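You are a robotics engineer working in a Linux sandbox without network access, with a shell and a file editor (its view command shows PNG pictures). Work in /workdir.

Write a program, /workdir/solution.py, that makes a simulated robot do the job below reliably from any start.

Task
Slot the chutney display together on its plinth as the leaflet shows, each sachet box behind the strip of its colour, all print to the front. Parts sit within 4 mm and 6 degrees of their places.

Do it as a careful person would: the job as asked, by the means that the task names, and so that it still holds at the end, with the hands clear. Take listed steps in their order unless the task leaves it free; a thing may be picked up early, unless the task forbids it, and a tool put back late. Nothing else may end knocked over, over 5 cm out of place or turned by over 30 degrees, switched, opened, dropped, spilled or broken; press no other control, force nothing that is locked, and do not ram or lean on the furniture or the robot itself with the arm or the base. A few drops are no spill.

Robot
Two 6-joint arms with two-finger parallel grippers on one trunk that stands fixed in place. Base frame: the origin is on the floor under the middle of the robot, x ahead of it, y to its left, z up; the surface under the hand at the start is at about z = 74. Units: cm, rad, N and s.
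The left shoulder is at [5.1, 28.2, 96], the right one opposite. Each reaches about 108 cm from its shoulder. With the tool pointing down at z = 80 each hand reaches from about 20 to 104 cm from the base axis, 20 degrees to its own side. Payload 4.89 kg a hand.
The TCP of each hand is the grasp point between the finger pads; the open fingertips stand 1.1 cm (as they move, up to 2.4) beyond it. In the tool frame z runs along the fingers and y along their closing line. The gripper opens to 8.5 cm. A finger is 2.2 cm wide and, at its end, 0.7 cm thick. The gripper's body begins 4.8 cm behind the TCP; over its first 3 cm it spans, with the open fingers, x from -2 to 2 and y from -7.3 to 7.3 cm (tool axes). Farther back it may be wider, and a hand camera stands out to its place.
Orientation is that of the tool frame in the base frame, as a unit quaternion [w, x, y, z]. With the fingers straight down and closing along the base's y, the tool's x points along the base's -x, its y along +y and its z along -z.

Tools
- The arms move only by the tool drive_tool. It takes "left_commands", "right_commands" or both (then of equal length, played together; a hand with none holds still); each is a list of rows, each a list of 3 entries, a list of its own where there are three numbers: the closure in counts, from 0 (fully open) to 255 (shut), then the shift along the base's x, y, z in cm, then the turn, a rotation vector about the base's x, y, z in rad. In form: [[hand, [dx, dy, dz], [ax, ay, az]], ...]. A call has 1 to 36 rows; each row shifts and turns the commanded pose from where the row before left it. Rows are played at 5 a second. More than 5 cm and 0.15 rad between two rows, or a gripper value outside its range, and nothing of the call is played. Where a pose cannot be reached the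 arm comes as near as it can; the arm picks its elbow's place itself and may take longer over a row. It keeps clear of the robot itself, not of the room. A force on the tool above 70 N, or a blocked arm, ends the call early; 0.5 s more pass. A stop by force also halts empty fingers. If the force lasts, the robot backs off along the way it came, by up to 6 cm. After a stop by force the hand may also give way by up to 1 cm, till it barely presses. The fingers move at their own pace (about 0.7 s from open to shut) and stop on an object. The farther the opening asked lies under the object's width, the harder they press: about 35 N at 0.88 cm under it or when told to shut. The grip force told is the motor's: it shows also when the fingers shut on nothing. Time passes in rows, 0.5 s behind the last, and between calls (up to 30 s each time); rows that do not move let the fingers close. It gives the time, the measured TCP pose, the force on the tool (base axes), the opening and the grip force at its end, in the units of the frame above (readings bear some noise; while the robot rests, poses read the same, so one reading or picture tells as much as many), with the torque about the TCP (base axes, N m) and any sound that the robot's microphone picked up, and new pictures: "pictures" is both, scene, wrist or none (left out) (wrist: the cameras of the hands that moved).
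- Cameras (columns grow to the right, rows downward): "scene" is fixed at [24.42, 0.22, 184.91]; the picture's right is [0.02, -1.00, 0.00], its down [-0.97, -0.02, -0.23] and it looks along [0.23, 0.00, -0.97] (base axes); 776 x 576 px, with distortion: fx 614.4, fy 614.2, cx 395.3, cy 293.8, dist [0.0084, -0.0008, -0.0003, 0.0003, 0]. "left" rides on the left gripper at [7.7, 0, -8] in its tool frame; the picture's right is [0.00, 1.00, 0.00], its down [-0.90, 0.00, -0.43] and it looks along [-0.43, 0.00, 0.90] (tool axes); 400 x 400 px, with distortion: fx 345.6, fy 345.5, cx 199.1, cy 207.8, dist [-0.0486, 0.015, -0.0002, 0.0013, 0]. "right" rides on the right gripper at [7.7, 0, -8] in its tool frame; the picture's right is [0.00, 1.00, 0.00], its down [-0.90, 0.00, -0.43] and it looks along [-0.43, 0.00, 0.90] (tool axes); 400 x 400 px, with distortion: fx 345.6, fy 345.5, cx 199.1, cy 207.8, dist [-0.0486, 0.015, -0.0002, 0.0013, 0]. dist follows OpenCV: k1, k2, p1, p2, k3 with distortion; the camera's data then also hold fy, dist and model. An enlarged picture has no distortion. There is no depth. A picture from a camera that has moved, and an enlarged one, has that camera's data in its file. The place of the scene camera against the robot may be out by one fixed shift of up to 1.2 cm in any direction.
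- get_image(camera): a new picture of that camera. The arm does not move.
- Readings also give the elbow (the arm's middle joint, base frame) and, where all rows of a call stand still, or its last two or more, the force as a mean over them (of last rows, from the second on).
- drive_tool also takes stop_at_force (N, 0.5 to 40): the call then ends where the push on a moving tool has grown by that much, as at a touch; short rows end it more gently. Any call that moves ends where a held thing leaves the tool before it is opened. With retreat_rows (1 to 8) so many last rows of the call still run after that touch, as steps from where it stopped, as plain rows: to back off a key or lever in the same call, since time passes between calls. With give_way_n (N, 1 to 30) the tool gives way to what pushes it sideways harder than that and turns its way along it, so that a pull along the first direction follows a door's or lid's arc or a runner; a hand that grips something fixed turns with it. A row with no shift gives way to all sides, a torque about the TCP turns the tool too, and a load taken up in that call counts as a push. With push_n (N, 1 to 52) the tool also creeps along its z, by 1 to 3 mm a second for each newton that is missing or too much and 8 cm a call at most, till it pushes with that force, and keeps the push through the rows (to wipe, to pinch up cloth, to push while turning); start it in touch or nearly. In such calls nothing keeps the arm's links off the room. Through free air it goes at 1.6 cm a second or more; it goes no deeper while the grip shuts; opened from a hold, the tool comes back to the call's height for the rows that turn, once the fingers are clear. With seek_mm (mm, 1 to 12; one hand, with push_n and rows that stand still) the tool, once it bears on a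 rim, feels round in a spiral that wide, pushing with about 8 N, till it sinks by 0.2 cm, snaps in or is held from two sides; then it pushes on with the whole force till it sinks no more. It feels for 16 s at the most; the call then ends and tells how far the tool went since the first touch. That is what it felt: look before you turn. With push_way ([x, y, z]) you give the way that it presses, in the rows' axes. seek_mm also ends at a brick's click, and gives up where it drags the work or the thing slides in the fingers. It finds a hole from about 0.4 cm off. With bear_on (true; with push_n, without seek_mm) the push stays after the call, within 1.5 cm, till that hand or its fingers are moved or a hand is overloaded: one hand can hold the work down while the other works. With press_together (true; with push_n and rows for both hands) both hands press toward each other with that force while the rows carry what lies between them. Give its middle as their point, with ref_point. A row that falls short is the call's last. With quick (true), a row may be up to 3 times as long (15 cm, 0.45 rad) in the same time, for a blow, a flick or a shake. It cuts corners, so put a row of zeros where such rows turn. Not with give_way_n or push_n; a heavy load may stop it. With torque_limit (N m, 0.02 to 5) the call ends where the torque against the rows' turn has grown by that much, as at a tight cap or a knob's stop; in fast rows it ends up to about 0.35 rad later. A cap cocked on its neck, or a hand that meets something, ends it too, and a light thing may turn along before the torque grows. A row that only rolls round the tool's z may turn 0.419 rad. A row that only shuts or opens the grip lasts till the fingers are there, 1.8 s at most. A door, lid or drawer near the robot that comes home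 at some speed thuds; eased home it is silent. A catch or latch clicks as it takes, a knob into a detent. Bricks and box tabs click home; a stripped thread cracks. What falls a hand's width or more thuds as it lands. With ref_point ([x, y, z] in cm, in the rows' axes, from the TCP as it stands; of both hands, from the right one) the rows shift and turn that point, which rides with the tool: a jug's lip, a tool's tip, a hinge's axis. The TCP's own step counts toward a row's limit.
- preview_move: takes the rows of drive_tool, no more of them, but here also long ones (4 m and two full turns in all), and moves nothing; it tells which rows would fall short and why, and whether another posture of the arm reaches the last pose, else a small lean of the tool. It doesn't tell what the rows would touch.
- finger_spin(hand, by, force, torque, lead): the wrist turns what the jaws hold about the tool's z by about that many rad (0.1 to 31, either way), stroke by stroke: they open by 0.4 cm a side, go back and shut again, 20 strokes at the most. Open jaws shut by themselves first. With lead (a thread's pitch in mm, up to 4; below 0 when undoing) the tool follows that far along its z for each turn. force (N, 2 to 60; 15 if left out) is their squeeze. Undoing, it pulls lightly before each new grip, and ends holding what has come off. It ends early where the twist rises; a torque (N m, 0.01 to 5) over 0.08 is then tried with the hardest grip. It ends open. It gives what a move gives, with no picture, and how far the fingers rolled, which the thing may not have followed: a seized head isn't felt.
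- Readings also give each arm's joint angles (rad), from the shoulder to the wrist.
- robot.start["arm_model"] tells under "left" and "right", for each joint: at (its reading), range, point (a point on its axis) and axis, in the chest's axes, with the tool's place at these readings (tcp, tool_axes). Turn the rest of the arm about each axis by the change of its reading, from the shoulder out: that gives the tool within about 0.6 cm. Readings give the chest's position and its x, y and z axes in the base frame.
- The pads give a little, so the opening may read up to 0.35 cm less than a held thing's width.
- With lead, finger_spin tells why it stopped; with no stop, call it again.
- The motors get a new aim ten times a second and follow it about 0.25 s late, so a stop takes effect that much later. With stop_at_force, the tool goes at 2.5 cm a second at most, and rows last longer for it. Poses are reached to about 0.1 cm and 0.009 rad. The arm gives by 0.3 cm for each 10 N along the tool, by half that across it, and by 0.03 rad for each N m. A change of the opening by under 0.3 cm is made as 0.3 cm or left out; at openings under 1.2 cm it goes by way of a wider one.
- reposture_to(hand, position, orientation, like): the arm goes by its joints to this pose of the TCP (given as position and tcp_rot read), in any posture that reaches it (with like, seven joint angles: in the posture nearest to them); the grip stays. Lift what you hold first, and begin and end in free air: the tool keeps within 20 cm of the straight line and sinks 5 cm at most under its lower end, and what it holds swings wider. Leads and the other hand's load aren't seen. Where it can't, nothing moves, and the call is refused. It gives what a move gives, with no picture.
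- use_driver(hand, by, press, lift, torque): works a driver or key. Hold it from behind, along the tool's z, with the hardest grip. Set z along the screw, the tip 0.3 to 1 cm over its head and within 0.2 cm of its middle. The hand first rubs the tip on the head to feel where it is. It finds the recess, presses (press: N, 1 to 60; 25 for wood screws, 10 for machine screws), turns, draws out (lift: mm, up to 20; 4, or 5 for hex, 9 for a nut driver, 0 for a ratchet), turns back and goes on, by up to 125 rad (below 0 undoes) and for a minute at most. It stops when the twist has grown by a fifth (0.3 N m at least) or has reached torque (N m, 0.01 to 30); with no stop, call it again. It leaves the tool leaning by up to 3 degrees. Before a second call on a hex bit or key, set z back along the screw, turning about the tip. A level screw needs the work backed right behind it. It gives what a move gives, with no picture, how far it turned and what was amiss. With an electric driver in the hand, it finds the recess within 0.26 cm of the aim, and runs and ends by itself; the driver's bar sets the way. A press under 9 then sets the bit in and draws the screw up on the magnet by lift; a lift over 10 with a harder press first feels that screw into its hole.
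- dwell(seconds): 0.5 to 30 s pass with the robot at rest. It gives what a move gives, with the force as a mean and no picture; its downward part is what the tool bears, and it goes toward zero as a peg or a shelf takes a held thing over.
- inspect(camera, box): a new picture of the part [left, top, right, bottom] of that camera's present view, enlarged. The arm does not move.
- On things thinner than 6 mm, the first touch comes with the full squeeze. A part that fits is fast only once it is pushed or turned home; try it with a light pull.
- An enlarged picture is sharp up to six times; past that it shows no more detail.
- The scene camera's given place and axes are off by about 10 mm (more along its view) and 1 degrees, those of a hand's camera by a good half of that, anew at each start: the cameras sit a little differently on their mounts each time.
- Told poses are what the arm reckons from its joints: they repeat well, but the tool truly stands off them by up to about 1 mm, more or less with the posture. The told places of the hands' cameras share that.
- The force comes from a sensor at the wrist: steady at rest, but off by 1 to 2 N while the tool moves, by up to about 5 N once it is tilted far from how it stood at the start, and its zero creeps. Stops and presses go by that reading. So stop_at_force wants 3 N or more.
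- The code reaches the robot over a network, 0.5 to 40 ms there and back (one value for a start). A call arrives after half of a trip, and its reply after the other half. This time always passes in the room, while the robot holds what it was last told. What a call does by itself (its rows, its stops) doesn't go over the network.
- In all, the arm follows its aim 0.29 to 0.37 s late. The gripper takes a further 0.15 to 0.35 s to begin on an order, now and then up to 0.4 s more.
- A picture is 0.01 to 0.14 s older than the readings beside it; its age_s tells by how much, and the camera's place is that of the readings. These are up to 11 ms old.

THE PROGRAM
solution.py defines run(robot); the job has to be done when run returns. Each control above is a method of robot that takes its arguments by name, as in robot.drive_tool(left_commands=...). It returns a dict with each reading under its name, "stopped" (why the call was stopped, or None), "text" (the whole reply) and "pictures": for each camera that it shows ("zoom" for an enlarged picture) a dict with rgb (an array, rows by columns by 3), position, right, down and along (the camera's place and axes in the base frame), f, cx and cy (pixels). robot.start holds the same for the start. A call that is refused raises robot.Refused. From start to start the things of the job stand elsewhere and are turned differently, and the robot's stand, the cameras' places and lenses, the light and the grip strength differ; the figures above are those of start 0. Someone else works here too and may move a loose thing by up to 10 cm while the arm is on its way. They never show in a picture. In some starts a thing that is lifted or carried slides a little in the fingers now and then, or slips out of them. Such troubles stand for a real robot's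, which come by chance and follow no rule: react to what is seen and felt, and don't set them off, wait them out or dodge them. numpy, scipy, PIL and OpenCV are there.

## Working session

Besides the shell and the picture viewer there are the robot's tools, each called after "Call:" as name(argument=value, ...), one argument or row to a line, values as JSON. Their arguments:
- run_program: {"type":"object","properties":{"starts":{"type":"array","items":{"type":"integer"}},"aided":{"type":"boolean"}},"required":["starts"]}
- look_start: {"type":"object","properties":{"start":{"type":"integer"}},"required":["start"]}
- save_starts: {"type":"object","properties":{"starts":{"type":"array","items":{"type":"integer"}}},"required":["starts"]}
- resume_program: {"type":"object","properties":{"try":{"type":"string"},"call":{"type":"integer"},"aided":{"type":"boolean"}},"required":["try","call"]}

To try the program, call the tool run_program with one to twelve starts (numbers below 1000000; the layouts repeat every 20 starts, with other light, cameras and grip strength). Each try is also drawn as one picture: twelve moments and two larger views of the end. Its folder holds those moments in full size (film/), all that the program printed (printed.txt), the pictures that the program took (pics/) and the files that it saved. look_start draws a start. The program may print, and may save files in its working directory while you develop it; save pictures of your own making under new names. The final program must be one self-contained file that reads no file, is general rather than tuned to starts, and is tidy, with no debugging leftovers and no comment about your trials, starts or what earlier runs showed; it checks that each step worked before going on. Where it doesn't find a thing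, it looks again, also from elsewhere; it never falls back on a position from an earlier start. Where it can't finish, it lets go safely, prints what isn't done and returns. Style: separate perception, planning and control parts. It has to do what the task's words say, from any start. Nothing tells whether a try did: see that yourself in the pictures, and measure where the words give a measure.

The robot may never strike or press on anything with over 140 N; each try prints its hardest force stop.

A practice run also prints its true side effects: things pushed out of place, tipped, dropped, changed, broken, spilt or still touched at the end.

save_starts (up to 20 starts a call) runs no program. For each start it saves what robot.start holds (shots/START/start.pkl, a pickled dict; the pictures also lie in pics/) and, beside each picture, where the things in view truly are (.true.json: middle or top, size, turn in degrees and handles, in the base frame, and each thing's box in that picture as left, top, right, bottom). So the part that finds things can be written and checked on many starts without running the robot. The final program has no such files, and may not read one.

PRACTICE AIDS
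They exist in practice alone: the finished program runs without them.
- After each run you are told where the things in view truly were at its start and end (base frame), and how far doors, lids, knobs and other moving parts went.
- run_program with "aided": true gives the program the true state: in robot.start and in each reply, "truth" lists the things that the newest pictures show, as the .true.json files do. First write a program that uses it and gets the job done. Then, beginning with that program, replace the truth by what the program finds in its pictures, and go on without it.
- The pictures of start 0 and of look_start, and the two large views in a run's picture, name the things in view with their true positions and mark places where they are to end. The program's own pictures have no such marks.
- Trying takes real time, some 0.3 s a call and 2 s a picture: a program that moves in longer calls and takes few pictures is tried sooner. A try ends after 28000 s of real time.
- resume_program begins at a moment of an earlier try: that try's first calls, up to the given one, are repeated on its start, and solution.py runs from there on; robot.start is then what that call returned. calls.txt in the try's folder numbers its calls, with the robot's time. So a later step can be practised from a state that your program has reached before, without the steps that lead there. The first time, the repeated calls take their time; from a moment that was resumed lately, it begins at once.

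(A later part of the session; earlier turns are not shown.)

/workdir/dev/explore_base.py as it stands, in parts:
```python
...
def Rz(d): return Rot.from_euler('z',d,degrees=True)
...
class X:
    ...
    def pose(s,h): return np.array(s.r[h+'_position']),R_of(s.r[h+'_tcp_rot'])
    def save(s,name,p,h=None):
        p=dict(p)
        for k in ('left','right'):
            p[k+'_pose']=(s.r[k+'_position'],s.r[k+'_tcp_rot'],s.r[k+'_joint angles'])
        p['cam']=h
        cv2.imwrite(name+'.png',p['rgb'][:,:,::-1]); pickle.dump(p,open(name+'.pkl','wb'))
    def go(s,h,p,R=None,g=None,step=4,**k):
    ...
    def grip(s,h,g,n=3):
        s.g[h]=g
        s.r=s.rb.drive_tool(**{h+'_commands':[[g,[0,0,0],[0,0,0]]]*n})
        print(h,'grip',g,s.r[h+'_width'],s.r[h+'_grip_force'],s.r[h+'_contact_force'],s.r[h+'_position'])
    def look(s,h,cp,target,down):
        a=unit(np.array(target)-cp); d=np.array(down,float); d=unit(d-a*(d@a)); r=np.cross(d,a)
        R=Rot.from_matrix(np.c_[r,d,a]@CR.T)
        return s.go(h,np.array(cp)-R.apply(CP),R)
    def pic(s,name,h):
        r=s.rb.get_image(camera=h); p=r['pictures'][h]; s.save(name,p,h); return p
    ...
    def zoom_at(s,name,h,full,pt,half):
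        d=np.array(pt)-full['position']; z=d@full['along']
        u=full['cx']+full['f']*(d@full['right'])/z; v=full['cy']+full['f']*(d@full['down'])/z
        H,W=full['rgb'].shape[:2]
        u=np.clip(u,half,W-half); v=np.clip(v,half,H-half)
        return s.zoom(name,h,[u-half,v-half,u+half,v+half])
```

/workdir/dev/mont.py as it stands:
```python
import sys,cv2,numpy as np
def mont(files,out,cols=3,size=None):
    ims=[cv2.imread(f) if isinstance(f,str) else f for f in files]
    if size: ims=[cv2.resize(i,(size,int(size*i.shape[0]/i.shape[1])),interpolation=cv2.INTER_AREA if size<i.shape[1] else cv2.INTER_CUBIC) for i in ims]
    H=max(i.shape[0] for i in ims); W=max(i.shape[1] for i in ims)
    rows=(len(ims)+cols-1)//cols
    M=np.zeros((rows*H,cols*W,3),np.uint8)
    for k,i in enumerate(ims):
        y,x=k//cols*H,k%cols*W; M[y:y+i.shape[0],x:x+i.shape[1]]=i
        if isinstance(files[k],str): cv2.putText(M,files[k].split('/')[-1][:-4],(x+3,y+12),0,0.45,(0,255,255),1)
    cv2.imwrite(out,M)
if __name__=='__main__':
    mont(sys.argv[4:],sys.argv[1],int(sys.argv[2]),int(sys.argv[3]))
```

Call:
run_program(
  starts=[0],
  aided=true,
)

```text
start 0: the program ran to its end; ended at 40 s after 38 calls; force stops 0; side effects: none; picture: runs/004_start0/film.png
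truly, at the start (base frame, cm): display plinth middle [53.8, 4.0, 75.2], turned -91.0 degrees; stepped rib middle [62.3, 39.2, 84.0], turned -80.0 degrees; stepped rib middle [67.2, 40.1, 84.0], turned -80.0 degrees; stepped rib middle [72.1, 40.9, 84.0], turned -80.0 degrees; display tread middle [36.8, -25.5, 75.6], turned -93.0 degrees; orange front strip middle [47.5, 36.5, 77.6], turned -80.0 degrees; mango sachet box middle [63.1, -20.5, 76.8], turned -91.0 degrees; display tread middle [45.1, -25.8, 75.6], turned -93.0 degrees; green front strip middle [52.4, 37.4, 77.6], turned -80.0 degrees; mint sachet box middle [38.5, 1.6, 76.8], turned -94.0 degrees; display tread middle [53.3, -26.2, 75.6], turned -93.0 degrees; purple front strip middle [42.6, 35.6, 77.6], turned -80.0 degrees; date sachet box middle [67.5, -22.0, 76.8], turned -90.0 degrees; red header board middle [57.3, 38.3, 81.1], turned -80.0 degrees; star flag middle [60.8, -35.6, 85.2], turned -88.0 degrees; leaflet middle [79.4, -18.0, 87.3], turned -90.0 degrees
truly, at the end (base frame, cm): display plinth middle [53.8, 4.0, 75.2], turned -91.0 degrees; stepped rib middle [54.0, 11.5, 84.0], turned -1.0 degrees; stepped rib middle [67.2, 40.1, 84.0], turned -80.0 degrees; stepped rib middle [72.1, 40.9, 84.0], turned -80.0 degrees; display tread middle [36.8, -25.5, 75.6], turned -93.0 degrees; orange front strip middle [47.5, 36.5, 77.6], turned -80.0 degrees; mango sachet box middle [63.1, -20.5, 76.8], turned -91.0 degrees; display tread middle [45.1, -25.8, 75.6], turned -93.0 degrees; green front strip middle [52.4, 37.4, 77.6], turned -80.0 degrees; mint sachet box middle [38.5, 1.6, 76.8], turned -94.0 degrees; display tread middle [53.3, -26.2, 75.6], turned -93.0 degrees; purple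 front strip middle [42.6, 35.6, 77.6], turned -80.0 degrees; date sachet box middle [67.5, -22.0, 76.8], turned -90.0 degrees; red header board middle [57.3, 38.3, 81.1], turned -80.0 degrees; star flag middle [60.8, -35.6, 85.2], turned -88.0 degrees; coriander sauce bottle middle [53.8, -49.2, 84.2], turned -140.0 degrees
5.4 at [ 56.83   8.02 104.98] err [ 0.03  0.02 -0.02] [0.003 0.001 0.001] F [-0.1, -0.7, -0.5] T [0.11, 0.0, 0.0] w 0.49 33.0
right t 29.0 at [ 50.03 -28.06 112.  ] err [ 0.03 -0.06  0.  ] [ 0.008  0.004 -0.002] F [0.0, 0.7, -0.1] T [-0.09, 0.02, -0.01] w 8.53 0.0
left t 31.2 at [56.96 11.43 92.39] err [ 0.03 -0.02 -0.01] [ 0.006 -0.004 -0.003] F [0.4, -0.2, -0.4] T [0.02, 0.04, 0.02] w 0.49 32.5
left t 32.4 at [56.94 11.49 89.92] err [0.01 0.04 0.02] [-0.004 -0.004 -0.003] F [-0.3, -0.6, -0.4] T [0.09, -0.06, 0.01] w 0.49 32.5
STOP stopped in row 16 (left hand): the force on the tool changed by as much as was asked; the commanded pose now lies on the row's line, as far along as the tool got
left t 36.1 at [56.92 11.45 87.41] err [-0.01  0.    1.01] [-0.004 -0.004 -0.001] F [-0.2, -0.7, 0.1] T [0.06, 0.0, 0.0] w 0.52 32.5
time: 36.1
left_position: [56.92, 11.45, 87.41]
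left_tcp_rot: [0.002, 0.009, 1.0, -0.002]
left_contact_force: [-0.2, -0.7, 0.1]
left_wrist_torque: [0.06, 0.0, 0.0]
left_width: 0.52
left_grip_force: 32.5
left_joint angles: [0.312, 0.398, 0.0, 1.82, 2.222, 1.569, 0.293]
left_elbow: [21.39, 36.31, 135.2]
right_position: [50.01, -28.06, 111.99]
right_tcp_rot: [-0.002, 0.001, 1.0, 0.004]
right_contact_force: [-0.1, 0.2, 0.0]
right_wrist_torque: [-0.01, 0.0, -0.02]
right_width: 8.53
right_grip_force: 0.0
right_joint angles: [0.007, -0.117, 0.0, 1.738, 1.618, 1.562, 0.01]
right_elbow: [1.08, -41.31, 138.2]
left joints allow a turn about the tool's z of: [3.316, -2.618]
chest position: [-0.01, 0.01, 96.01]
chest axes: [[1.0, 0.0, 0.0], [0.0, 1.0, 0.0], [0.0, 0.0, 1.0]]
stopped in row 16 (left hand): the force on the tool changed by as much as was asked; the commanded pose now lies on the row's line, as far along as the tool got
[{'name': 'display plinth', 'centre': [53.8, 4.0, 75.2], 'size': [27.0, 21.6, 2.5], 'yaw': -91.0, 'tilt': 0, 'foot_top_z': [74.0, 76.5]}, {'name': 'stepped rib', 'centre': [54.0, 11.5, 84.0], 'size': [19.8, 0.5, 18.9], 'yaw': -1.0, 'tilt': 0, 'foot_top_z': [74.5, 93.4]}, {'name': 'stepped rib', 'centre': [67.2, 40.1, 84.0], 'size': [19.8, 0.5, 18.9], 'yaw': -80.0, 'tilt': 0, 'foot_top_z': [74.6, 93.5]}, {'name': 'stepped rib', 'centre': [72.1, 40.9, 84.0], 'size': [19.8, 0.5, 18.9], 'yaw': -80.0, 'tilt': 0, 'foot_top_z': [74.6, 93.5]}]
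left grip 170 2.81 0.0 [0.1, -0.9, -0.6] [56.93, 11.45, 87.41]
left t 39.8 at [ 56.91  11.47 102.39] err [-0.02  0.02 -0.02] [0. 0. 0.] F [-0.3, -0.4, 0.3] T [0.06, -0.05, -0.01] w 2.81 0.1
```

```bash
cd /workdir; head -22 runs/004_start0/printed.txt | cut -c1-220; cd runs/004_start0; python3 ../../dev/mont.py /tmp/a.png 4 0 pre.png at.png held.png held2.png rib.png rib_z.png rib_0.png rib_1.png rib_2.png rib_3.png rib_4.png rib_5.png ribb.png ribb_0.png ribb_1.png over.png
```

```text
right t 2.0 at [ 50.01 -28.02 112.01] err [ 0.01 -0.02  0.01] [ 0.    -0.002  0.   ] F [0.0, 0.4, 0.3] T [-0.07, 0.04, -0.01] w 8.53 0.1
left t 5.0 at [ 62.8   36.24 107.45] err [-0.02 -0.01 -0.05] [-0.003 -0.003  0.002] F [-0.3, -1.1, -0.5] T [0.13, -0.05, 0.01] w 2.87 0.0
left t 6.8 at [62.87 36.25 93.51] err [0.05 0.   0.01] [ 0.006  0.    -0.006] F [-0.5, -0.5, -0.2] T [0.08, -0.07, 0.02] w 2.87 0.1
left t 10.2 at [62.78 36.24 87.51] err [-0.04 -0.01  0.01] [-0.004  0.001  0.002] F [-0.5, -0.3, 0.3] T [0.04, -0.07, 0.01] w 2.87 0.1
left grip 255 0.49 32.6 [-0.6, -0.2, 0.3] [62.78, 36.24, 87.51]
left t 14.4 at [62.79 36.23 90.52] err [-0.03 -0.02  0.02] [0. 0. 0.] F [-0.1, -0.4, -0.7] T [0.06, -0.02, -0.01] w 0.49 32.3
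left t 16.4 at [ 62.88  36.23 109.52] err [ 0.06 -0.02  0.02] [0. 0. 0.] F [-0.2, -0.1, -0.5] T [0.01, -0.04, 0.0] w 0.49 32.8
left t 19.4 at [ 56.74   7.98 105.01] err [-0.06 -0.02  0.01] [-0.004  0.     0.002] F [0.1, -0.9, -0.4] T [0.14, 0.0, 0.0] w 0.49 32.6
right t 23.0 at [ 53.77 -13.15 106.54] err [-0.03  0.03  0.04] [ 0.002 -0.003 -0.003] F [-0.3, -0.7, 1.3] T [-0.07, -0.01, -0.1] w 8.53 0.0
left t 25.4 at [ 56.83   8.02 104.98] err [ 0.03  0.02 -0.02] [0.003 0.001 0.001] F [-0.1, -0.7, -0.5] T [0.11, 0.0, 0.0] w 0.49 33.0
right t 29.0 at [ 50.03 -28.06 112.  ] err [ 0.03 -0.06  0.  ] [ 0.008  0.004 -0.002] F [0.0, 0.7, -0.1] T [-0.09, 0.02, -0.01] w 8.53 0.0
left t 31.2 at [56.96 11.43 92.39] err [ 0.03 -0.02 -0.01] [ 0.006 -0.004 -0.003] F [0.4, -0.2, -0.4] T [0.02, 0.04, 0.02] w 0.49 32.5
left t 32.4 at [56.94 11.49 89.92] err [0.01 0.04 0.02] [-0.004 -0.004 -0.003] F [-0.3, -0.6, -0.4] T [0.09, -0.06, 0.01] w 0.49 32.5
STOP stopped in row 16 (left hand): the force on the tool changed by as much as was asked; the commanded pose now lies on the row's line, as far along as the tool got
left t 36.1 at [56.92 11.45 87.41] err [-0.01  0.    1.01] [-0.004 -0.004 -0.001] F [-0.2, -0.7, 0.1] T [0.06, 0.0, 0.0] w 0.52 32.5
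time: 36.1
left_position: [56.92, 11.45, 87.41]
left_tcp_rot: [0.002, 0.009, 1.0, -0.002]
left_contact_force: [-0.2, -0.7, 0.1]
left_wrist_torque: [0.06, 0.0, 0.0]
left_width: 0.52
left_grip_force: 32.5
```

View /tmp/a.png

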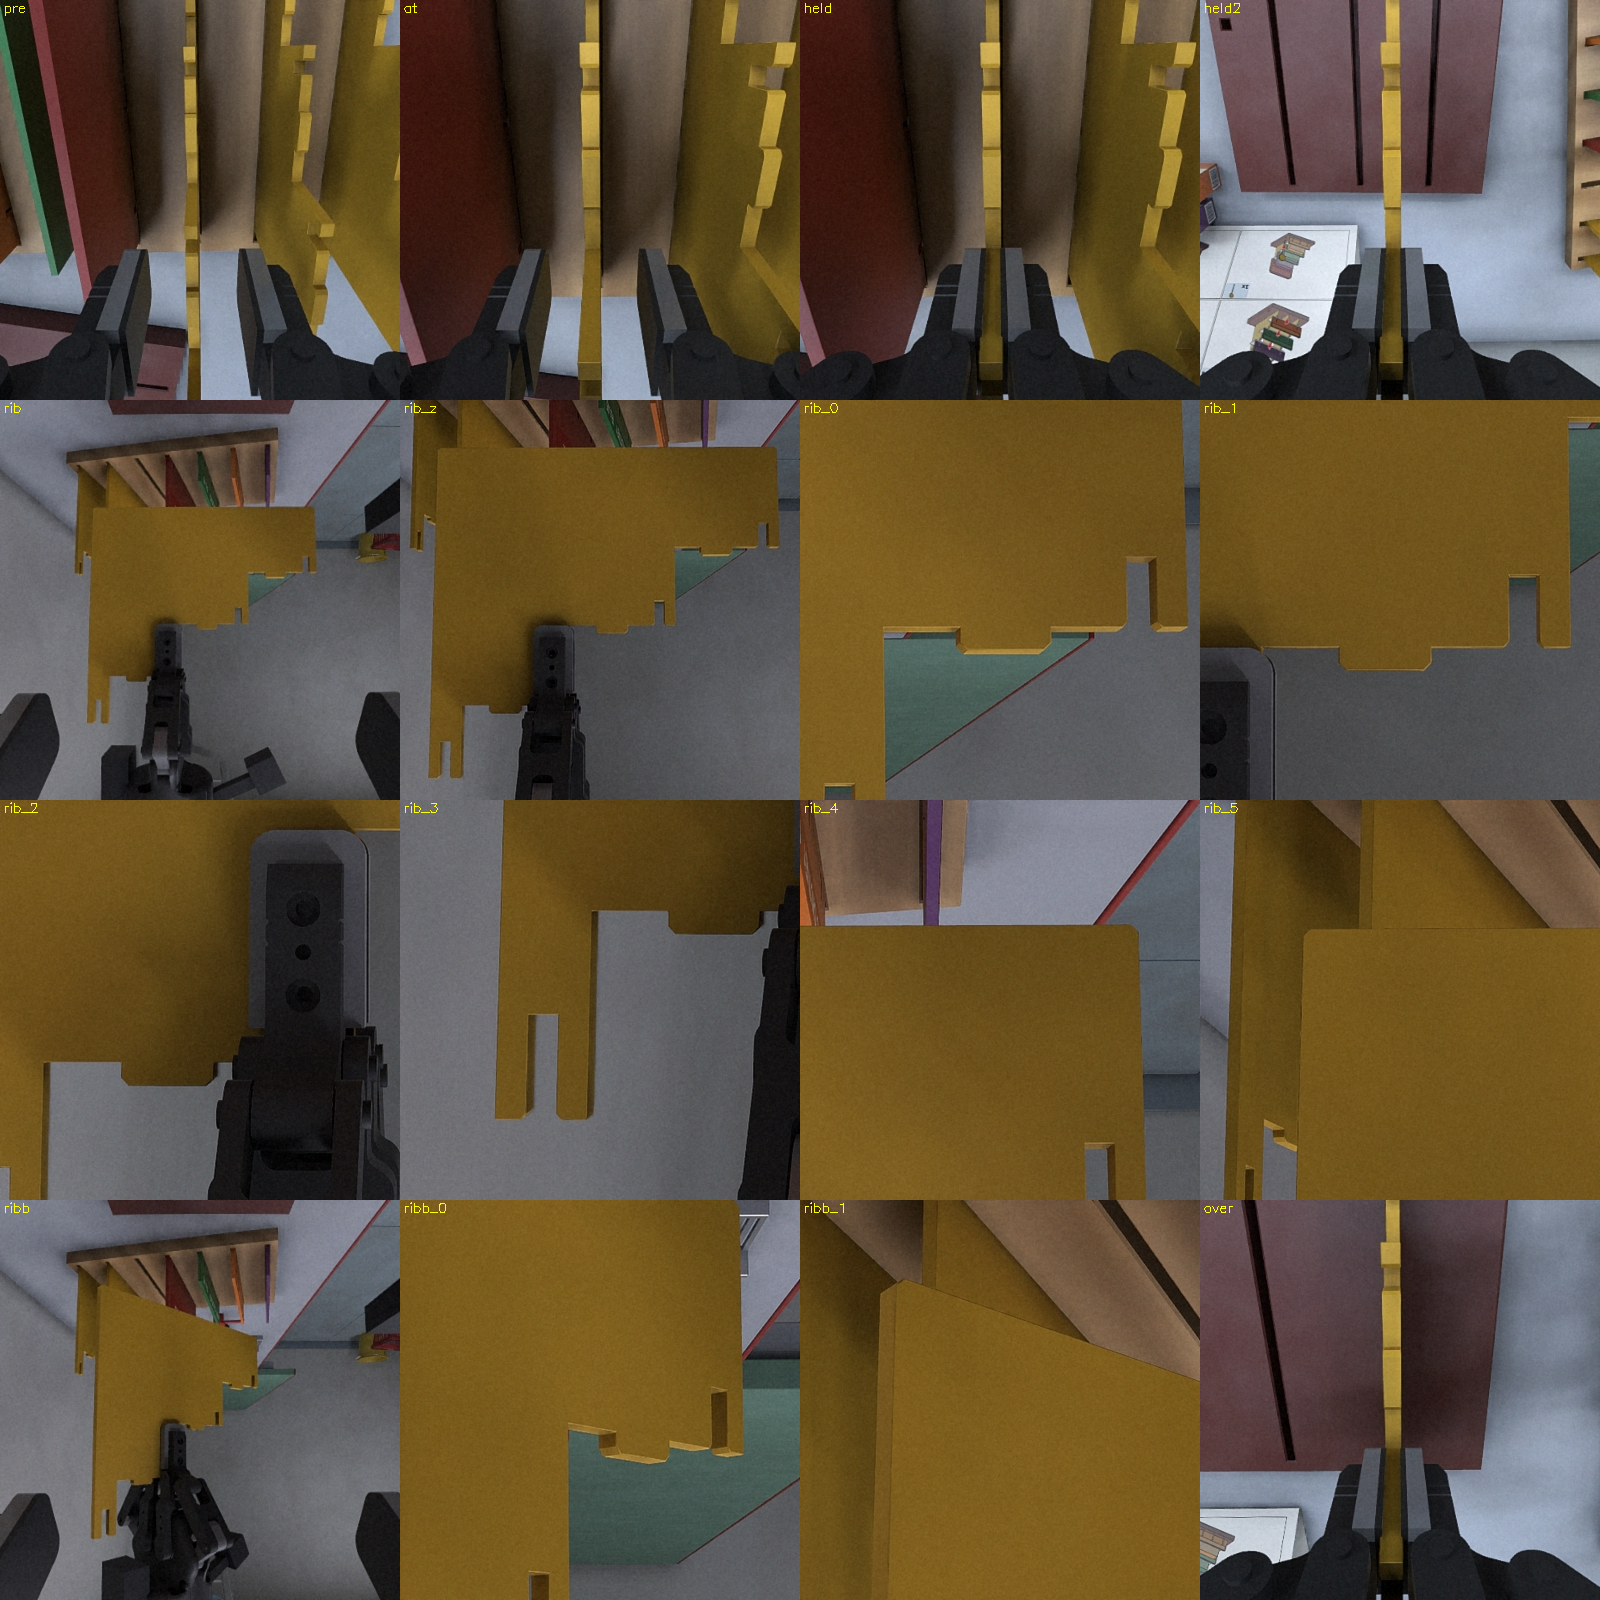

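```bash
cd /workdir; cat dev/explore_base.py > solution.py; cat >> solution.py <<'EOF'
def run(robot):
    x=X(robot)
    x.go('right',[50,-28,112],D)
    # accuracy test
    def rep(tag):
        r=x.r; print(tag,r['time'],r['left_position'],r['left_tcp_rot'],r['left_joint angles'])
    def mv(d,w=(0,0,0),n=1,z=0):
        x.r=robot.drive_tool(left_commands=[[0,list(np.array(d)/n),list(np.array(w)/n)]]*n+[[0,[0,0,0],[0,0,0]]]*z); rep(f'{d} {w} {n} {z}')
    rep('start')
    mv([0,0,0]); mv([0,0,0]); mv([0,-12,0],n=4); mv([0,0,0]); mv([0,0,0],z=5)
    for i in range(4): mv([0.03,0,0])
    for i in range(4): mv([0,0.05,0])
    for i in range(3): mv([0,0,0],[0.003,0,0])
    for i in range(3): mv([0,0,0],[0,0,0.003])
    for i in range(4): mv([0,0,-1])
    for i in range(4): mv([0,0,1])
    # gripper outline
    x.go('left',[54,8,100],Rz(90)*D)
    x.look('right',[54,-24,108],[54,8,106],[0,0,1])
    for g in (0,80,120,150,170,200,240,255):
        x.grip('left',g); f=x.pic(f'gr{g}','right'); x.zoom_at(f'grz{g}','right',f,(54,8,104),75)
    x.go('left',[54,8,100],D,g=170)
    f=x.pic('grs','right'); x.zoom_at('grsz','right',f,(52,8,105),100)
    # strip
    a=np.radians(-80); U=np.array([np.cos(a),np.sin(a),0]); R=Rz(-80)*D
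    x.go('left',[50,25,108],R,g=190)
    g=np.array([42.6,35.6,81.0])
    x.go('left',g+[0,0,25]); x.go('left',g+[0,0,3]); x.go('left',g,step=1,stop_at_force=8); x.grip('left',255)
    x.pic('sheld','left')
    x.go('left',g+[0,0,3],step=1); x.go('left',g+[0,0,24]); x.go('left',[54,8,105],D)
    f=x.pic('strip','right'); x.zoom_at('strip_z','right',f,(54,8,102),130)
    for i,u in enumerate((-8.5,0,8.5)): x.zoom_at(f'strip_{i}','right',f,(54+u,8,101.5),45)
    x.go('left',[54,8,105],Rz(-130)*D)
    f=x.pic('stripb','right'); x.zoom_at('stripb_z','right',f,(54,8,102),130); x.zoom_at('stripb_0','right',f,(54,8,99),35)
    x.go('left',g+[0,0,24],R); x.go('left',g+[0,0,3],R);x.go('left',g,R,step=0.5,stop_at_force=8); x.grip('left',190)
    x.go('left',g+[0,0,26])
    g=np.array([57.3,38.3,86.5])
    x.go('left',g+[0,0,20],R); x.go('left',g+[0,0,5],R); x.go('left',g,R,step=1,stop_at_force=8); x.grip('left',255)
    x.pic('hheld','left')
    x.go('left',g+[0,0,3],step=1); x.go('left',g+[0,0,22]); x.go('left',[54,8,109],D)
    f=x.pic('head','right'); x.zoom_at('head_z','right',f,(54,8,103),130)
    for i,(u,v) in enumerate(((-8.5,99),(0,99),(8.5,99),(8.5,108))): x.zoom_at(f'head_{i}','right',f,(54+u,8,v),45)
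    x.go('left',[54,20,115],Rz(-130)*D)
    f=x.pic('headb','right')
    x.go('right',[50,-25,112],D)
    # leaflet
    x.look('right',[54,-29,102],[72.5,-31,79],[0,0,1])
    f=x.pic('leaf','right'); x.zoom_at('leaf_z','right',f,(72,-31,79),85)
    x.go('right',[50,-25,112],D)
    x.look('right',[62,-8,104],[61,-36,86],[0,0,1])
    f=x.pic('flag','right'); x.zoom_at('flag_0','right',f,(60.5,-35.6,92),60); x.zoom_at('flag_1','right',f,(61.5,-35.6,77),40)
EOF
```

```text
(no output)
```

Call:
run_program(
  starts=[0],
)

```text
start 0: the program ran to its end; ended at 113 s after 105 calls; force stops 0; side effects: none; picture: runs/005_start0/film.png
truly, at the start (base frame, cm): display plinth middle [53.8, 4.0, 75.2], turned -91.0 degrees; stepped rib middle [62.3, 39.2, 84.0], turned -80.0 degrees; stepped rib middle [67.2, 40.1, 84.0], turned -80.0 degrees; stepped rib middle [72.1, 40.9, 84.0], turned -80.0 degrees; display tread middle [36.8, -25.5, 75.6], turned -93.0 degrees; orange front strip middle [47.5, 36.5, 77.6], turned -80.0 degrees; mango sachet box middle [63.1, -20.5, 76.8], turned -91.0 degrees; display tread middle [45.1, -25.8, 75.6], turned -93.0 degrees; green front strip middle [52.4, 37.4, 77.6], turned -80.0 degrees; mint sachet box middle [38.5, 1.6, 76.8], turned -94.0 degrees; display tread middle [53.3, -26.2, 75.6], turned -93.0 degrees; purple front strip middle [42.6, 35.6, 77.6], turned -80.0 degrees; date sachet box middle [67.5, -22.0, 76.8], turned -90.0 degrees; red header board middle [57.3, 38.3, 81.1], turned -80.0 degrees; star flag middle [60.8, -35.6, 85.2], turned -88.0 degrees; leaflet middle [79.4, -18.0, 87.3], turned -90.0 degrees
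truly, at the end (base frame, cm): display plinth middle [53.8, 4.0, 75.2], turned -91.0 degrees; stepped rib middle [62.3, 39.2, 84.0], turned -80.0 degrees; stepped rib middle [67.2, 40.1, 84.0], turned -80.0 degrees; display tread middle [36.8, -25.5, 75.6], turned -93.0 degrees; orange front strip middle [47.5, 36.5, 77.6], turned -80.0 degrees; mango sachet box middle [63.1, -20.5, 76.8], turned -91.0 degrees; display tread middle [45.1, -25.8, 75.6], turned -93.0 degrees; green front strip middle [52.4, 37.4, 77.6], turned -80.0 degrees; mint sachet box middle [38.5, 1.6, 76.8], turned -94.0 degrees; display tread middle [53.3, -26.2, 75.6], turned -93.0 degrees; purple front strip middle [42.6, 35.7, 77.6], turned -80.0 degrees; date sachet box middle [67.5, -22.0, 76.8], turned -90.0 degrees; red header board middle [53.9, 20.0, 109.6], turned -130.0 degrees; star flag middle [60.8, -35.6, 85.2], turned -88.0 degrees; leaflet middle [79.4, -18.0, 87.3], turned -90.0 degrees; flag foot middle [61.4, -35.6, 75.5], turned -88.0 degrees
64 105.03] err [0.04 0.04 0.03] [0. 0. 0.] F [-0.3, -0.5, -0.8] T [0.07, -0.03, -0.01] w 0.49 32.9
left t 66.4 at [ 53.99   8.05 104.95] err [-0.01  0.05 -0.05] [0.002 0.    0.002] F [-0.2, -0.4, -1.0] T [0.05, -0.03, 0.0] w 0.49 33.1
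left t 70.9 at [ 54.04   8.05 104.99] err [ 0.04  0.05 -0.01] [-0.002 -0.001  0.003] F [0.0, 0.1, -0.6] T [-0.02, -0.01, 0.0] w 0.49 32.9
left t 73.5 at [ 42.56  35.62 104.97] err [-0.04  0.02 -0.03] [-0.     0.006 -0.003] F [-0.4, -0.4, -0.3] T [0.07, -0.08, 0.0] w 0.49 32.9
left t 75.7 at [42.63 35.58 84.04] err [ 0.03 -0.02  0.04] [ 0.002 -0.001 -0.   ] F [0.2, -0.5, -0.8] T [0.06, 0.03, -0.01] w 0.49 32.8
left t 78.1 at [42.63 35.6  81.1 ] err [0.03 0.   0.1 ] [ 0.002 -0.001 -0.   ] F [-0.1, -0.5, -0.5] T [0.06, 0.05, 0.04] w 0.52 33.1
left grip 190 2.2 0.1 [0.4, -0.4, -0.5] [42.63, 35.6, 81.1]
left t 82.1 at [ 42.65  35.6  106.91] err [ 0.05  0.   -0.09] [0. 0. 0.] F [-0.4, -0.8, 0.0] T [0.11, -0.06, -0.01] w 2.2 0.1
left t 83.9 at [ 57.33  38.27 106.55] err [ 0.03 -0.03  0.05] [ 0.002 -0.001 -0.   ] F [-0.4, -0.6, -0.5] T [0.07, -0.06, 0.0] w 2.2 0.0
left t 85.7 at [57.26 38.31 91.53] err [-0.04  0.01  0.03] [-0.     0.003 -0.   ] F [0.1, -0.7, 0.1] T [0.1, 0.01, 0.0] w 2.2 0.1
left t 88.7 at [57.36 38.33 86.47] err [ 0.06  0.03 -0.03] [-0.     0.003 -0.   ] F [0.0, -0.9, -0.6] T [0.13, 0.0, 0.02] w 2.2 0.2
left grip 255 0.52 33.4 [0.3, -1.2, -0.5] [57.36, 38.33, 86.48]
left t 92.3 at [57.24 38.28 89.46] err [-0.06 -0.02 -0.04] [0. 0. 0.] F [-0.1, -1.0, -0.6] T [0.13, -0.02, 0.0] w 0.49 32.4
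left t 94.3 at [ 57.25  38.28 108.55] err [-0.05 -0.02  0.05] [0. 0. 0.] F [-0.4, -0.3, -1.0] T [0.05, -0.06, -0.01] w 0.49 32.8
left t 97.3 at [ 54.09   7.92 109.01] err [ 0.09 -0.08  0.01] [ 0.002 -0.002  0.006] F [-0.4, 0.0, -0.7] T [-0.01, -0.06, 0.0] w 0.49 33.0
left t 101.8 at [ 53.91  20.05 114.97] err [-0.09  0.05 -0.03] [-0.001 -0.003 -0.002] F [0.2, -0.7, -1.3] T [0.1, 0.01, 0.0] w 0.49 32.3
right t 105.6 at [ 49.99 -24.94 112.05] err [-0.01  0.06  0.05] [0.006 0.004 0.004] F [0.1, 0.5, -0.3] T [-0.06, 0.04, -0.01] w 8.53 0.1
right t 107.8 at [ 63.34 -30.01  95.98] err [ 0.04 -0.01 -0.03] [ 0.001 -0.004 -0.001] F [-0.4, 0.0, 0.5] T [0.02, -0.04, 0.01] w 8.53 0.1
right t 110.0 at [ 49.97 -24.96 111.97] err [-0.03  0.04 -0.03] [ 0.     0.004 -0.002] F [0.0, 0.0, -0.1] T [0.0, 0.01, 0.0] w 8.53 0.0
right t 113.4 at [ 61.65 -18.73 101.29] err [0.03 0.02 0.04] [-0.  0.  0.] F [-0.1, 0.8, -0.3] T [-0.13, -0.01, 0.01] w 8.53 0.0
```

```bash
cd /workdir; head -46 runs/005_start0/printed.txt | cut -c1-200; cd runs/005_start0; python3 ../../dev/mont.py /tmp/a.png 4 0 grz0.png grz120.png grz170.png grz255.png grsz.png sheld.png strip_z.png strip_0.png stripb_z.png stripb_0.png head_z.png head_0.png hheld.png leaf_z.png flag_0.png flag_1.png
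```

```text
right t 2.0 at [ 50.02 -28.08 112.03] err [ 0.02 -0.08  0.03] [ 0.    -0.002  0.   ] F [-0.1, 0.1, 0.3] T [-0.04, 0.02, -0.01] w 8.53 0.1
start 2.0 [49.7, 25.79, 108.59] [0.0, 0.0, 1.0, -0.001] [0.063, -0.099, 0.0, 1.812, 1.712, 1.569, 0.063]
[0, 0, 0] (0, 0, 0) 1 0 2.8 [49.7, 25.8, 108.58] [0.0, 0.0, 1.0, -0.001] [0.063, -0.099, 0.0, 1.812, 1.712, 1.569, 0.063]
[0, 0, 0] (0, 0, 0) 1 0 3.6 [49.7, 25.8, 108.58] [0.0, 0.0, 1.0, -0.001] [0.063, -0.099, 0.0, 1.812, 1.712, 1.569, 0.063]
[0, -12, 0] (0, 0, 0) 4 0 5.0 [49.74, 13.78, 108.55] [0.0, -0.001, 1.0, 0.001] [0.314, 0.037, 0.0, 1.681, 1.717, 1.573, 0.314]
[0, 0, 0] (0, 0, 0) 1 0 5.8 [49.74, 13.83, 108.55] [0.0, -0.001, 1.0, -0.001] [0.311, 0.035, 0.0, 1.682, 1.719, 1.569, 0.312]
[0, 0, 0] (0, 0, 0) 1 5 7.6 [49.74, 13.83, 108.56] [0.0, -0.001, 1.0, -0.001] [0.311, 0.035, 0.0, 1.682, 1.717, 1.569, 0.312]
[0.03, 0, 0] (0, 0, 0) 1 0 8.4 [49.74, 13.83, 108.56] [0.0, -0.001, 1.0, -0.001] [0.311, 0.035, 0.0, 1.682, 1.717, 1.569, 0.312]
[0.03, 0, 0] (0, 0, 0) 1 0 9.2 [49.74, 13.83, 108.56] [0.0, -0.001, 1.0, -0.001] [0.311, 0.035, 0.0, 1.682, 1.717, 1.569, 0.312]
[0.03, 0, 0] (0, 0, 0) 1 0 10.0 [49.84, 13.82, 108.57] [0.0, -0.001, 1.0, -0.001] [0.311, 0.037, 0.0, 1.681, 1.717, 1.569, 0.311]
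[0.03, 0, 0] (0, 0, 0) 1 0 10.8 [49.84, 13.82, 108.57] [0.0, -0.001, 1.0, -0.001] [0.311, 0.037, 0.0, 1.681, 1.717, 1.569, 0.312]
[0, 0.05, 0] (0, 0, 0) 1 0 11.6 [49.84, 13.82, 108.57] [0.0, -0.001, 1.0, -0.001] [0.311, 0.037, 0.0, 1.681, 1.717, 1.569, 0.312]
[0, 0.05, 0] (0, 0, 0) 1 0 12.3 [49.82, 13.92, 108.52] [0.0, -0.001, 1.0, -0.001] [0.309, 0.035, 0.0, 1.682, 1.717, 1.569, 0.309]
[0, 0.05, 0] (0, 0, 0) 1 0 13.2 [49.82, 13.92, 108.53] [0.0, -0.001, 1.0, -0.001] [0.309, 0.035, 0.0, 1.682, 1.717, 1.569, 0.309]
[0, 0.05, 0] (0, 0, 0) 1 0 13.9 [49.82, 14.03, 108.56] [0.0, -0.001, 1.0, -0.001] [0.307, 0.033, 0.0, 1.684, 1.719, 1.569, 0.307]
[0, 0, 0] [0.003, 0, 0] 1 0 14.7 [49.82, 14.03, 108.56] [0.0, -0.001, 1.0, -0.001] [0.307, 0.033, 0.0, 1.684, 1.717, 1.569, 0.307]
[0, 0, 0] [0.003, 0, 0] 1 0 15.5 [49.82, 14.03, 108.56] [0.0, -0.001, 1.0, 0.004] [0.311, 0.037, 0.0, 1.679, 1.714, 1.578, 0.312]
[0, 0, 0] [0.003, 0, 0] 1 0 16.3 [49.82, 14.02, 108.55] [0.0, -0.001, 1.0, 0.004] [0.311, 0.037, 0.0, 1.681, 1.714, 1.578, 0.312]
[0, 0, 0] [0, 0, 0.003] 1 0 17.1 [49.82, 14.02, 108.55] [0.0, -0.001, 1.0, 0.004] [0.311, 0.037, 0.0, 1.681, 1.714, 1.578, 0.312]
[0, 0, 0] [0, 0, 0.003] 1 0 17.9 [49.82, 14.02, 108.56] [0.0, -0.005, 1.0, 0.003] [0.311, 0.037, 0.0, 1.679, 1.714, 1.578, 0.321]
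[0, 0, 0] [0, 0, 0.003] 1 0 18.7 [49.82, 14.02, 108.56] [0.0, -0.005, 1.0, 0.003] [0.311, 0.037, 0.0, 1.681, 1.714, 1.578, 0.321]
[0, 0, -1] (0, 0, 0) 1 0 19.5 [49.82, 14.0, 107.6] [0.0, -0.005, 1.0, 0.003] [0.311, 0.04, 0.0, 1.7, 1.738, 1.578, 0.321]
[0, 0, -1] (0, 0, 0) 1 0 20.3 [49.85, 14.02, 106.58] [0.0, -0.005, 1.0, 0.003] [0.311, 0.045, 0.0, 1.721, 1.765, 1.578, 0.321]
[0, 0, -1] (0, 0, 0) 1 0 21.1 [49.82, 14.01, 105.62] [0.0, -0.005, 1.0, 0.003] [0.311, 0.049, 0.0, 1.742, 1.789, 1.578, 0.321]
[0, 0, -1] (0, 0, 0) 1 0 21.9 [49.82, 14.01, 104.56] [0.0, -0.005, 1.0, 0.003] [0.311, 0.056, 0.0, 1.765, 1.817, 1.578, 0.321]
[0, 0, 1] (0, 0, 0) 1 0 22.7 [49.81, 14.02, 105.56] [0.0, -0.005, 1.0, 0.003] [0.311, 0.049, 0.0, 1.745, 1.792, 1.578, 0.321]
[0, 0, 1] (0, 0, 0) 1 0 23.5 [49.8, 14.02, 106.57] [0.0, -0.005, 1.0, 0.003] [0.311, 0.044, 0.0, 1.724, 1.765, 1.578, 0.321]
[0, 0, 1] (0, 0, 0) 1 0 24.3 [49.8, 14.02, 107.57] [0.0, -0.005, 1.0, 0.003] [0.311, 0.038, 0.0, 1.702, 1.74, 1.578, 0.321]
[0, 0, 1] (0, 0, 0) 1 0 25.1 [49.77, 14.03, 108.58] [0.0, -0.005, 1.0, 0.003] [0.311, 0.035, 0.0, 1.681, 1.716, 1.578, 0.321]
left t 28.4 at [ 53.99   8.02 100.06] err [-0.01  0.02  0.06] [-0.001  0.004 -0.003] F [-0.1, -0.1, 0.0] T [0.01, -0.01, 0.0] w 8.53 0.1
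right t 32.2 at [ 53.96 -13.16 110.88] err [-0.04  0.11  0.04] [ 0.004 -0.001 -0.007] F [-0.6, -0.8, 1.0] T [-0.03, -0.04, -0.12] w 8.53 0.0
left grip 0 8.53 0.0 [-0.2, -0.7, 0.1] [53.99, 8.03, 100.06]
left grip 80 5.83 0.1 [-0.3, -0.5, -0.1] [53.99, 8.03, 100.06]
left grip 120 4.52 0.0 [-0.5, -0.4, 0.0] [53.99, 8.03, 100.06]
left grip 150 3.51 0.0 [-0.1, -0.4, 0.2] [53.99, 8.03, 100.06]
left grip 170 2.84 0.1 [-0.2, -0.5, -0.1] [53.99, 8.03, 100.06]
left grip 200 1.83 0.1 [-0.1, -0.5, 0.2] [53.99, 8.03, 100.06]
left grip 240 0.49 0.0 [-0.3, -0.4, 0.0] [53.99, 8.03, 100.06]
left grip 255 0.0 28.5 [-0.3, -0.5, -0.1] [53.99, 8.03, 100.06]
left t 48.2 at [53.99  8.01 99.93] err [-0.01  0.01 -0.07] [ 0.    -0.004  0.004] F [-0.4, -0.8, -0.4] T [0.1, -0.06, 0.01] w 2.81 0.1
left t 51.4 at [ 50.04  24.96 107.98] err [ 0.04 -0.04 -0.02] [ 0.     0.    -0.003] F [0.4, -0.7, -0.3] T [0.09, 0.06, 0.0] w 2.2 0.1
left t 53.2 at [ 42.57  35.62 105.97] err [-0.03  0.02 -0.03] [0.001 0.004 0.   ] F [-0.1, -0.3, -0.6] T [0.04, -0.02, 0.01] w 2.2 0.1
left t 55.4 at [42.64 35.64 84.06] err [0.04 0.04 0.06] [0. 0. 0.] F [0.2, -0.5, -0.1] T [0.06, 0.02, 0.02] w 2.2 0.1
left t 57.6 at [42.61 35.59 80.93] err [ 0.01 -0.01 -0.07] [0. 0. 0.] F [0.0, -0.2, 0.0] T [0.03, -0.01, 0.01] w 2.2 0.0
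left grip 255 0.52 32.9 [-0.4, -0.3, 0.1] [42.61, 35.58, 80.94]
left t 61.2 at [42.61 35.57 83.98] err [ 0.01 -0.03 -0.02] [0. 0. 0.] F [0.0, -1.2, -1.0] T [0.16, -0.01, 0.01] w 0.49 32.5
```

View /tmp/a.png

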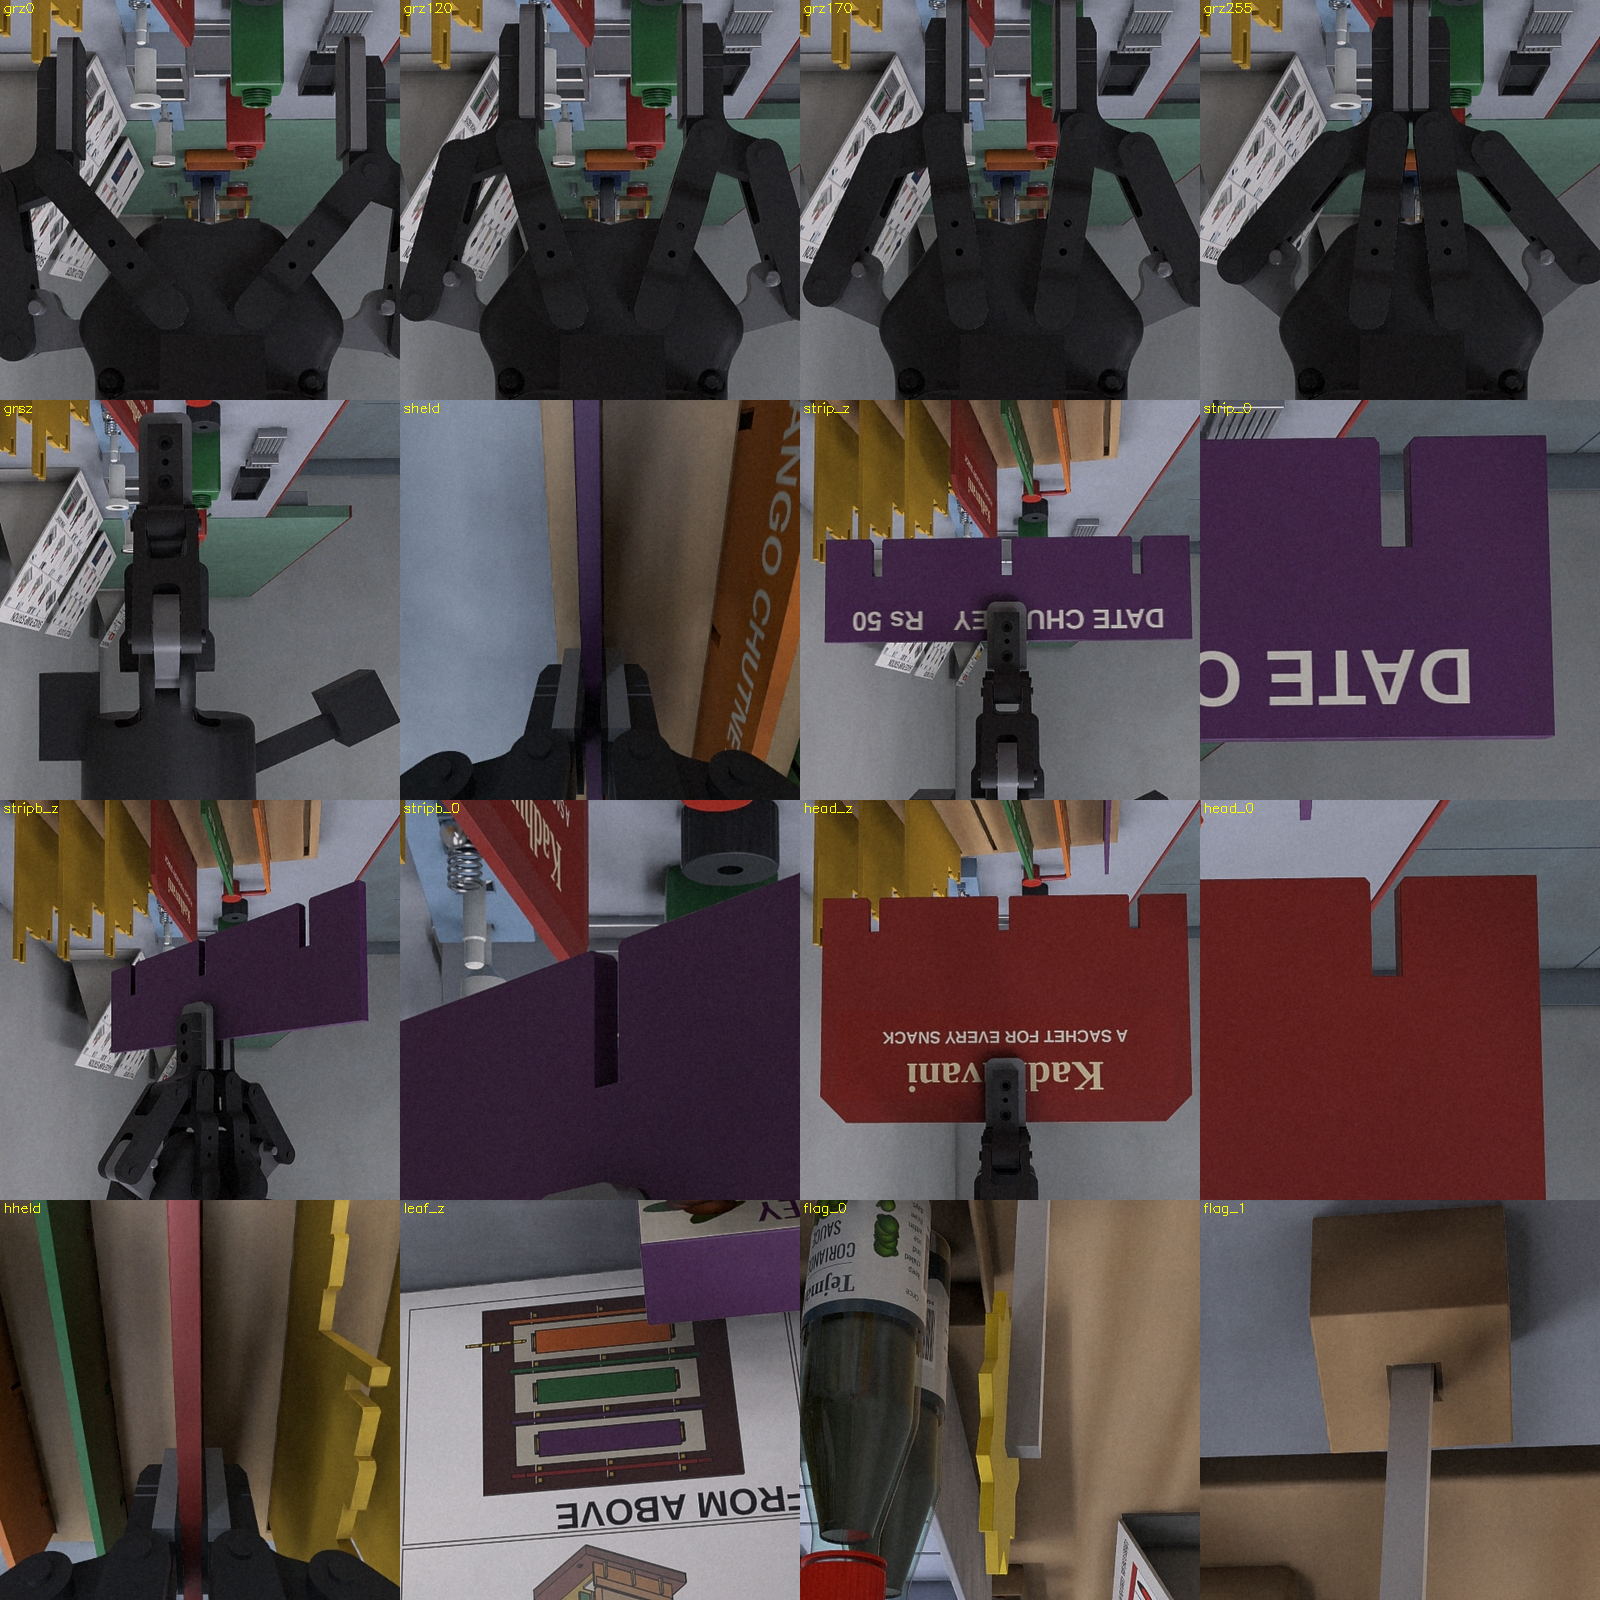

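```bash
cd /workdir; cat dev/explore_base.py > solution.py; cat >> solution.py <<'EOF'
def run(robot):
    x=X(robot)
    import json
    T={}
    def note():
        for t in x.r.get('truth',[]): T[(t['name'],tuple(t['centre']))]=t
    def pic(n,h):
        r=robot.get_image(camera=h); x.save(n,r['pictures'][h],h)
        for t in r['truth']: T[(t['name'],tuple(t['centre']))]=t
    note()
    for h in ('left','right'):
        p,R=x.pose(h); x.go(h,[p[0],p[1],114],D)
    x.go('left',[36,30,114],D); x.go('right',[36,-30,114],D)
    pic('sL0','left'); pic('sR0','right')
    pl=[t for t in T.values() if 'plinth' in t['name']][0]; c=np.array(pl['centre'][:2]+[76.5])
    for h,s in (('left',1),('right',-1)):
        x.go(h,[44,s*5,114],D); pic(f's{h[0].upper()}1',h)
        for i,(yaw,tilt) in enumerate([(0,2),(-70*s,24),(40*s,24),(-25*s,42)]):
            a=Rz(yaw).apply([np.sin(np.radians(tilt)),0,-np.cos(np.radians(tilt))])
            cp=c-a*(34/-a[2] if tilt<30 else 31/-a[2])
            x.look(h,cp,c,Rz(yaw).apply([1,0,0])); pic(f'c{h[0].upper()}{i}',h)
        x.go(h,[54,s*30,114],D); pic(f's{h[0].upper()}2',h)
    json.dump(list(T.values()),open('truth.json','w'))
EOF
```

```text
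(no output)
```

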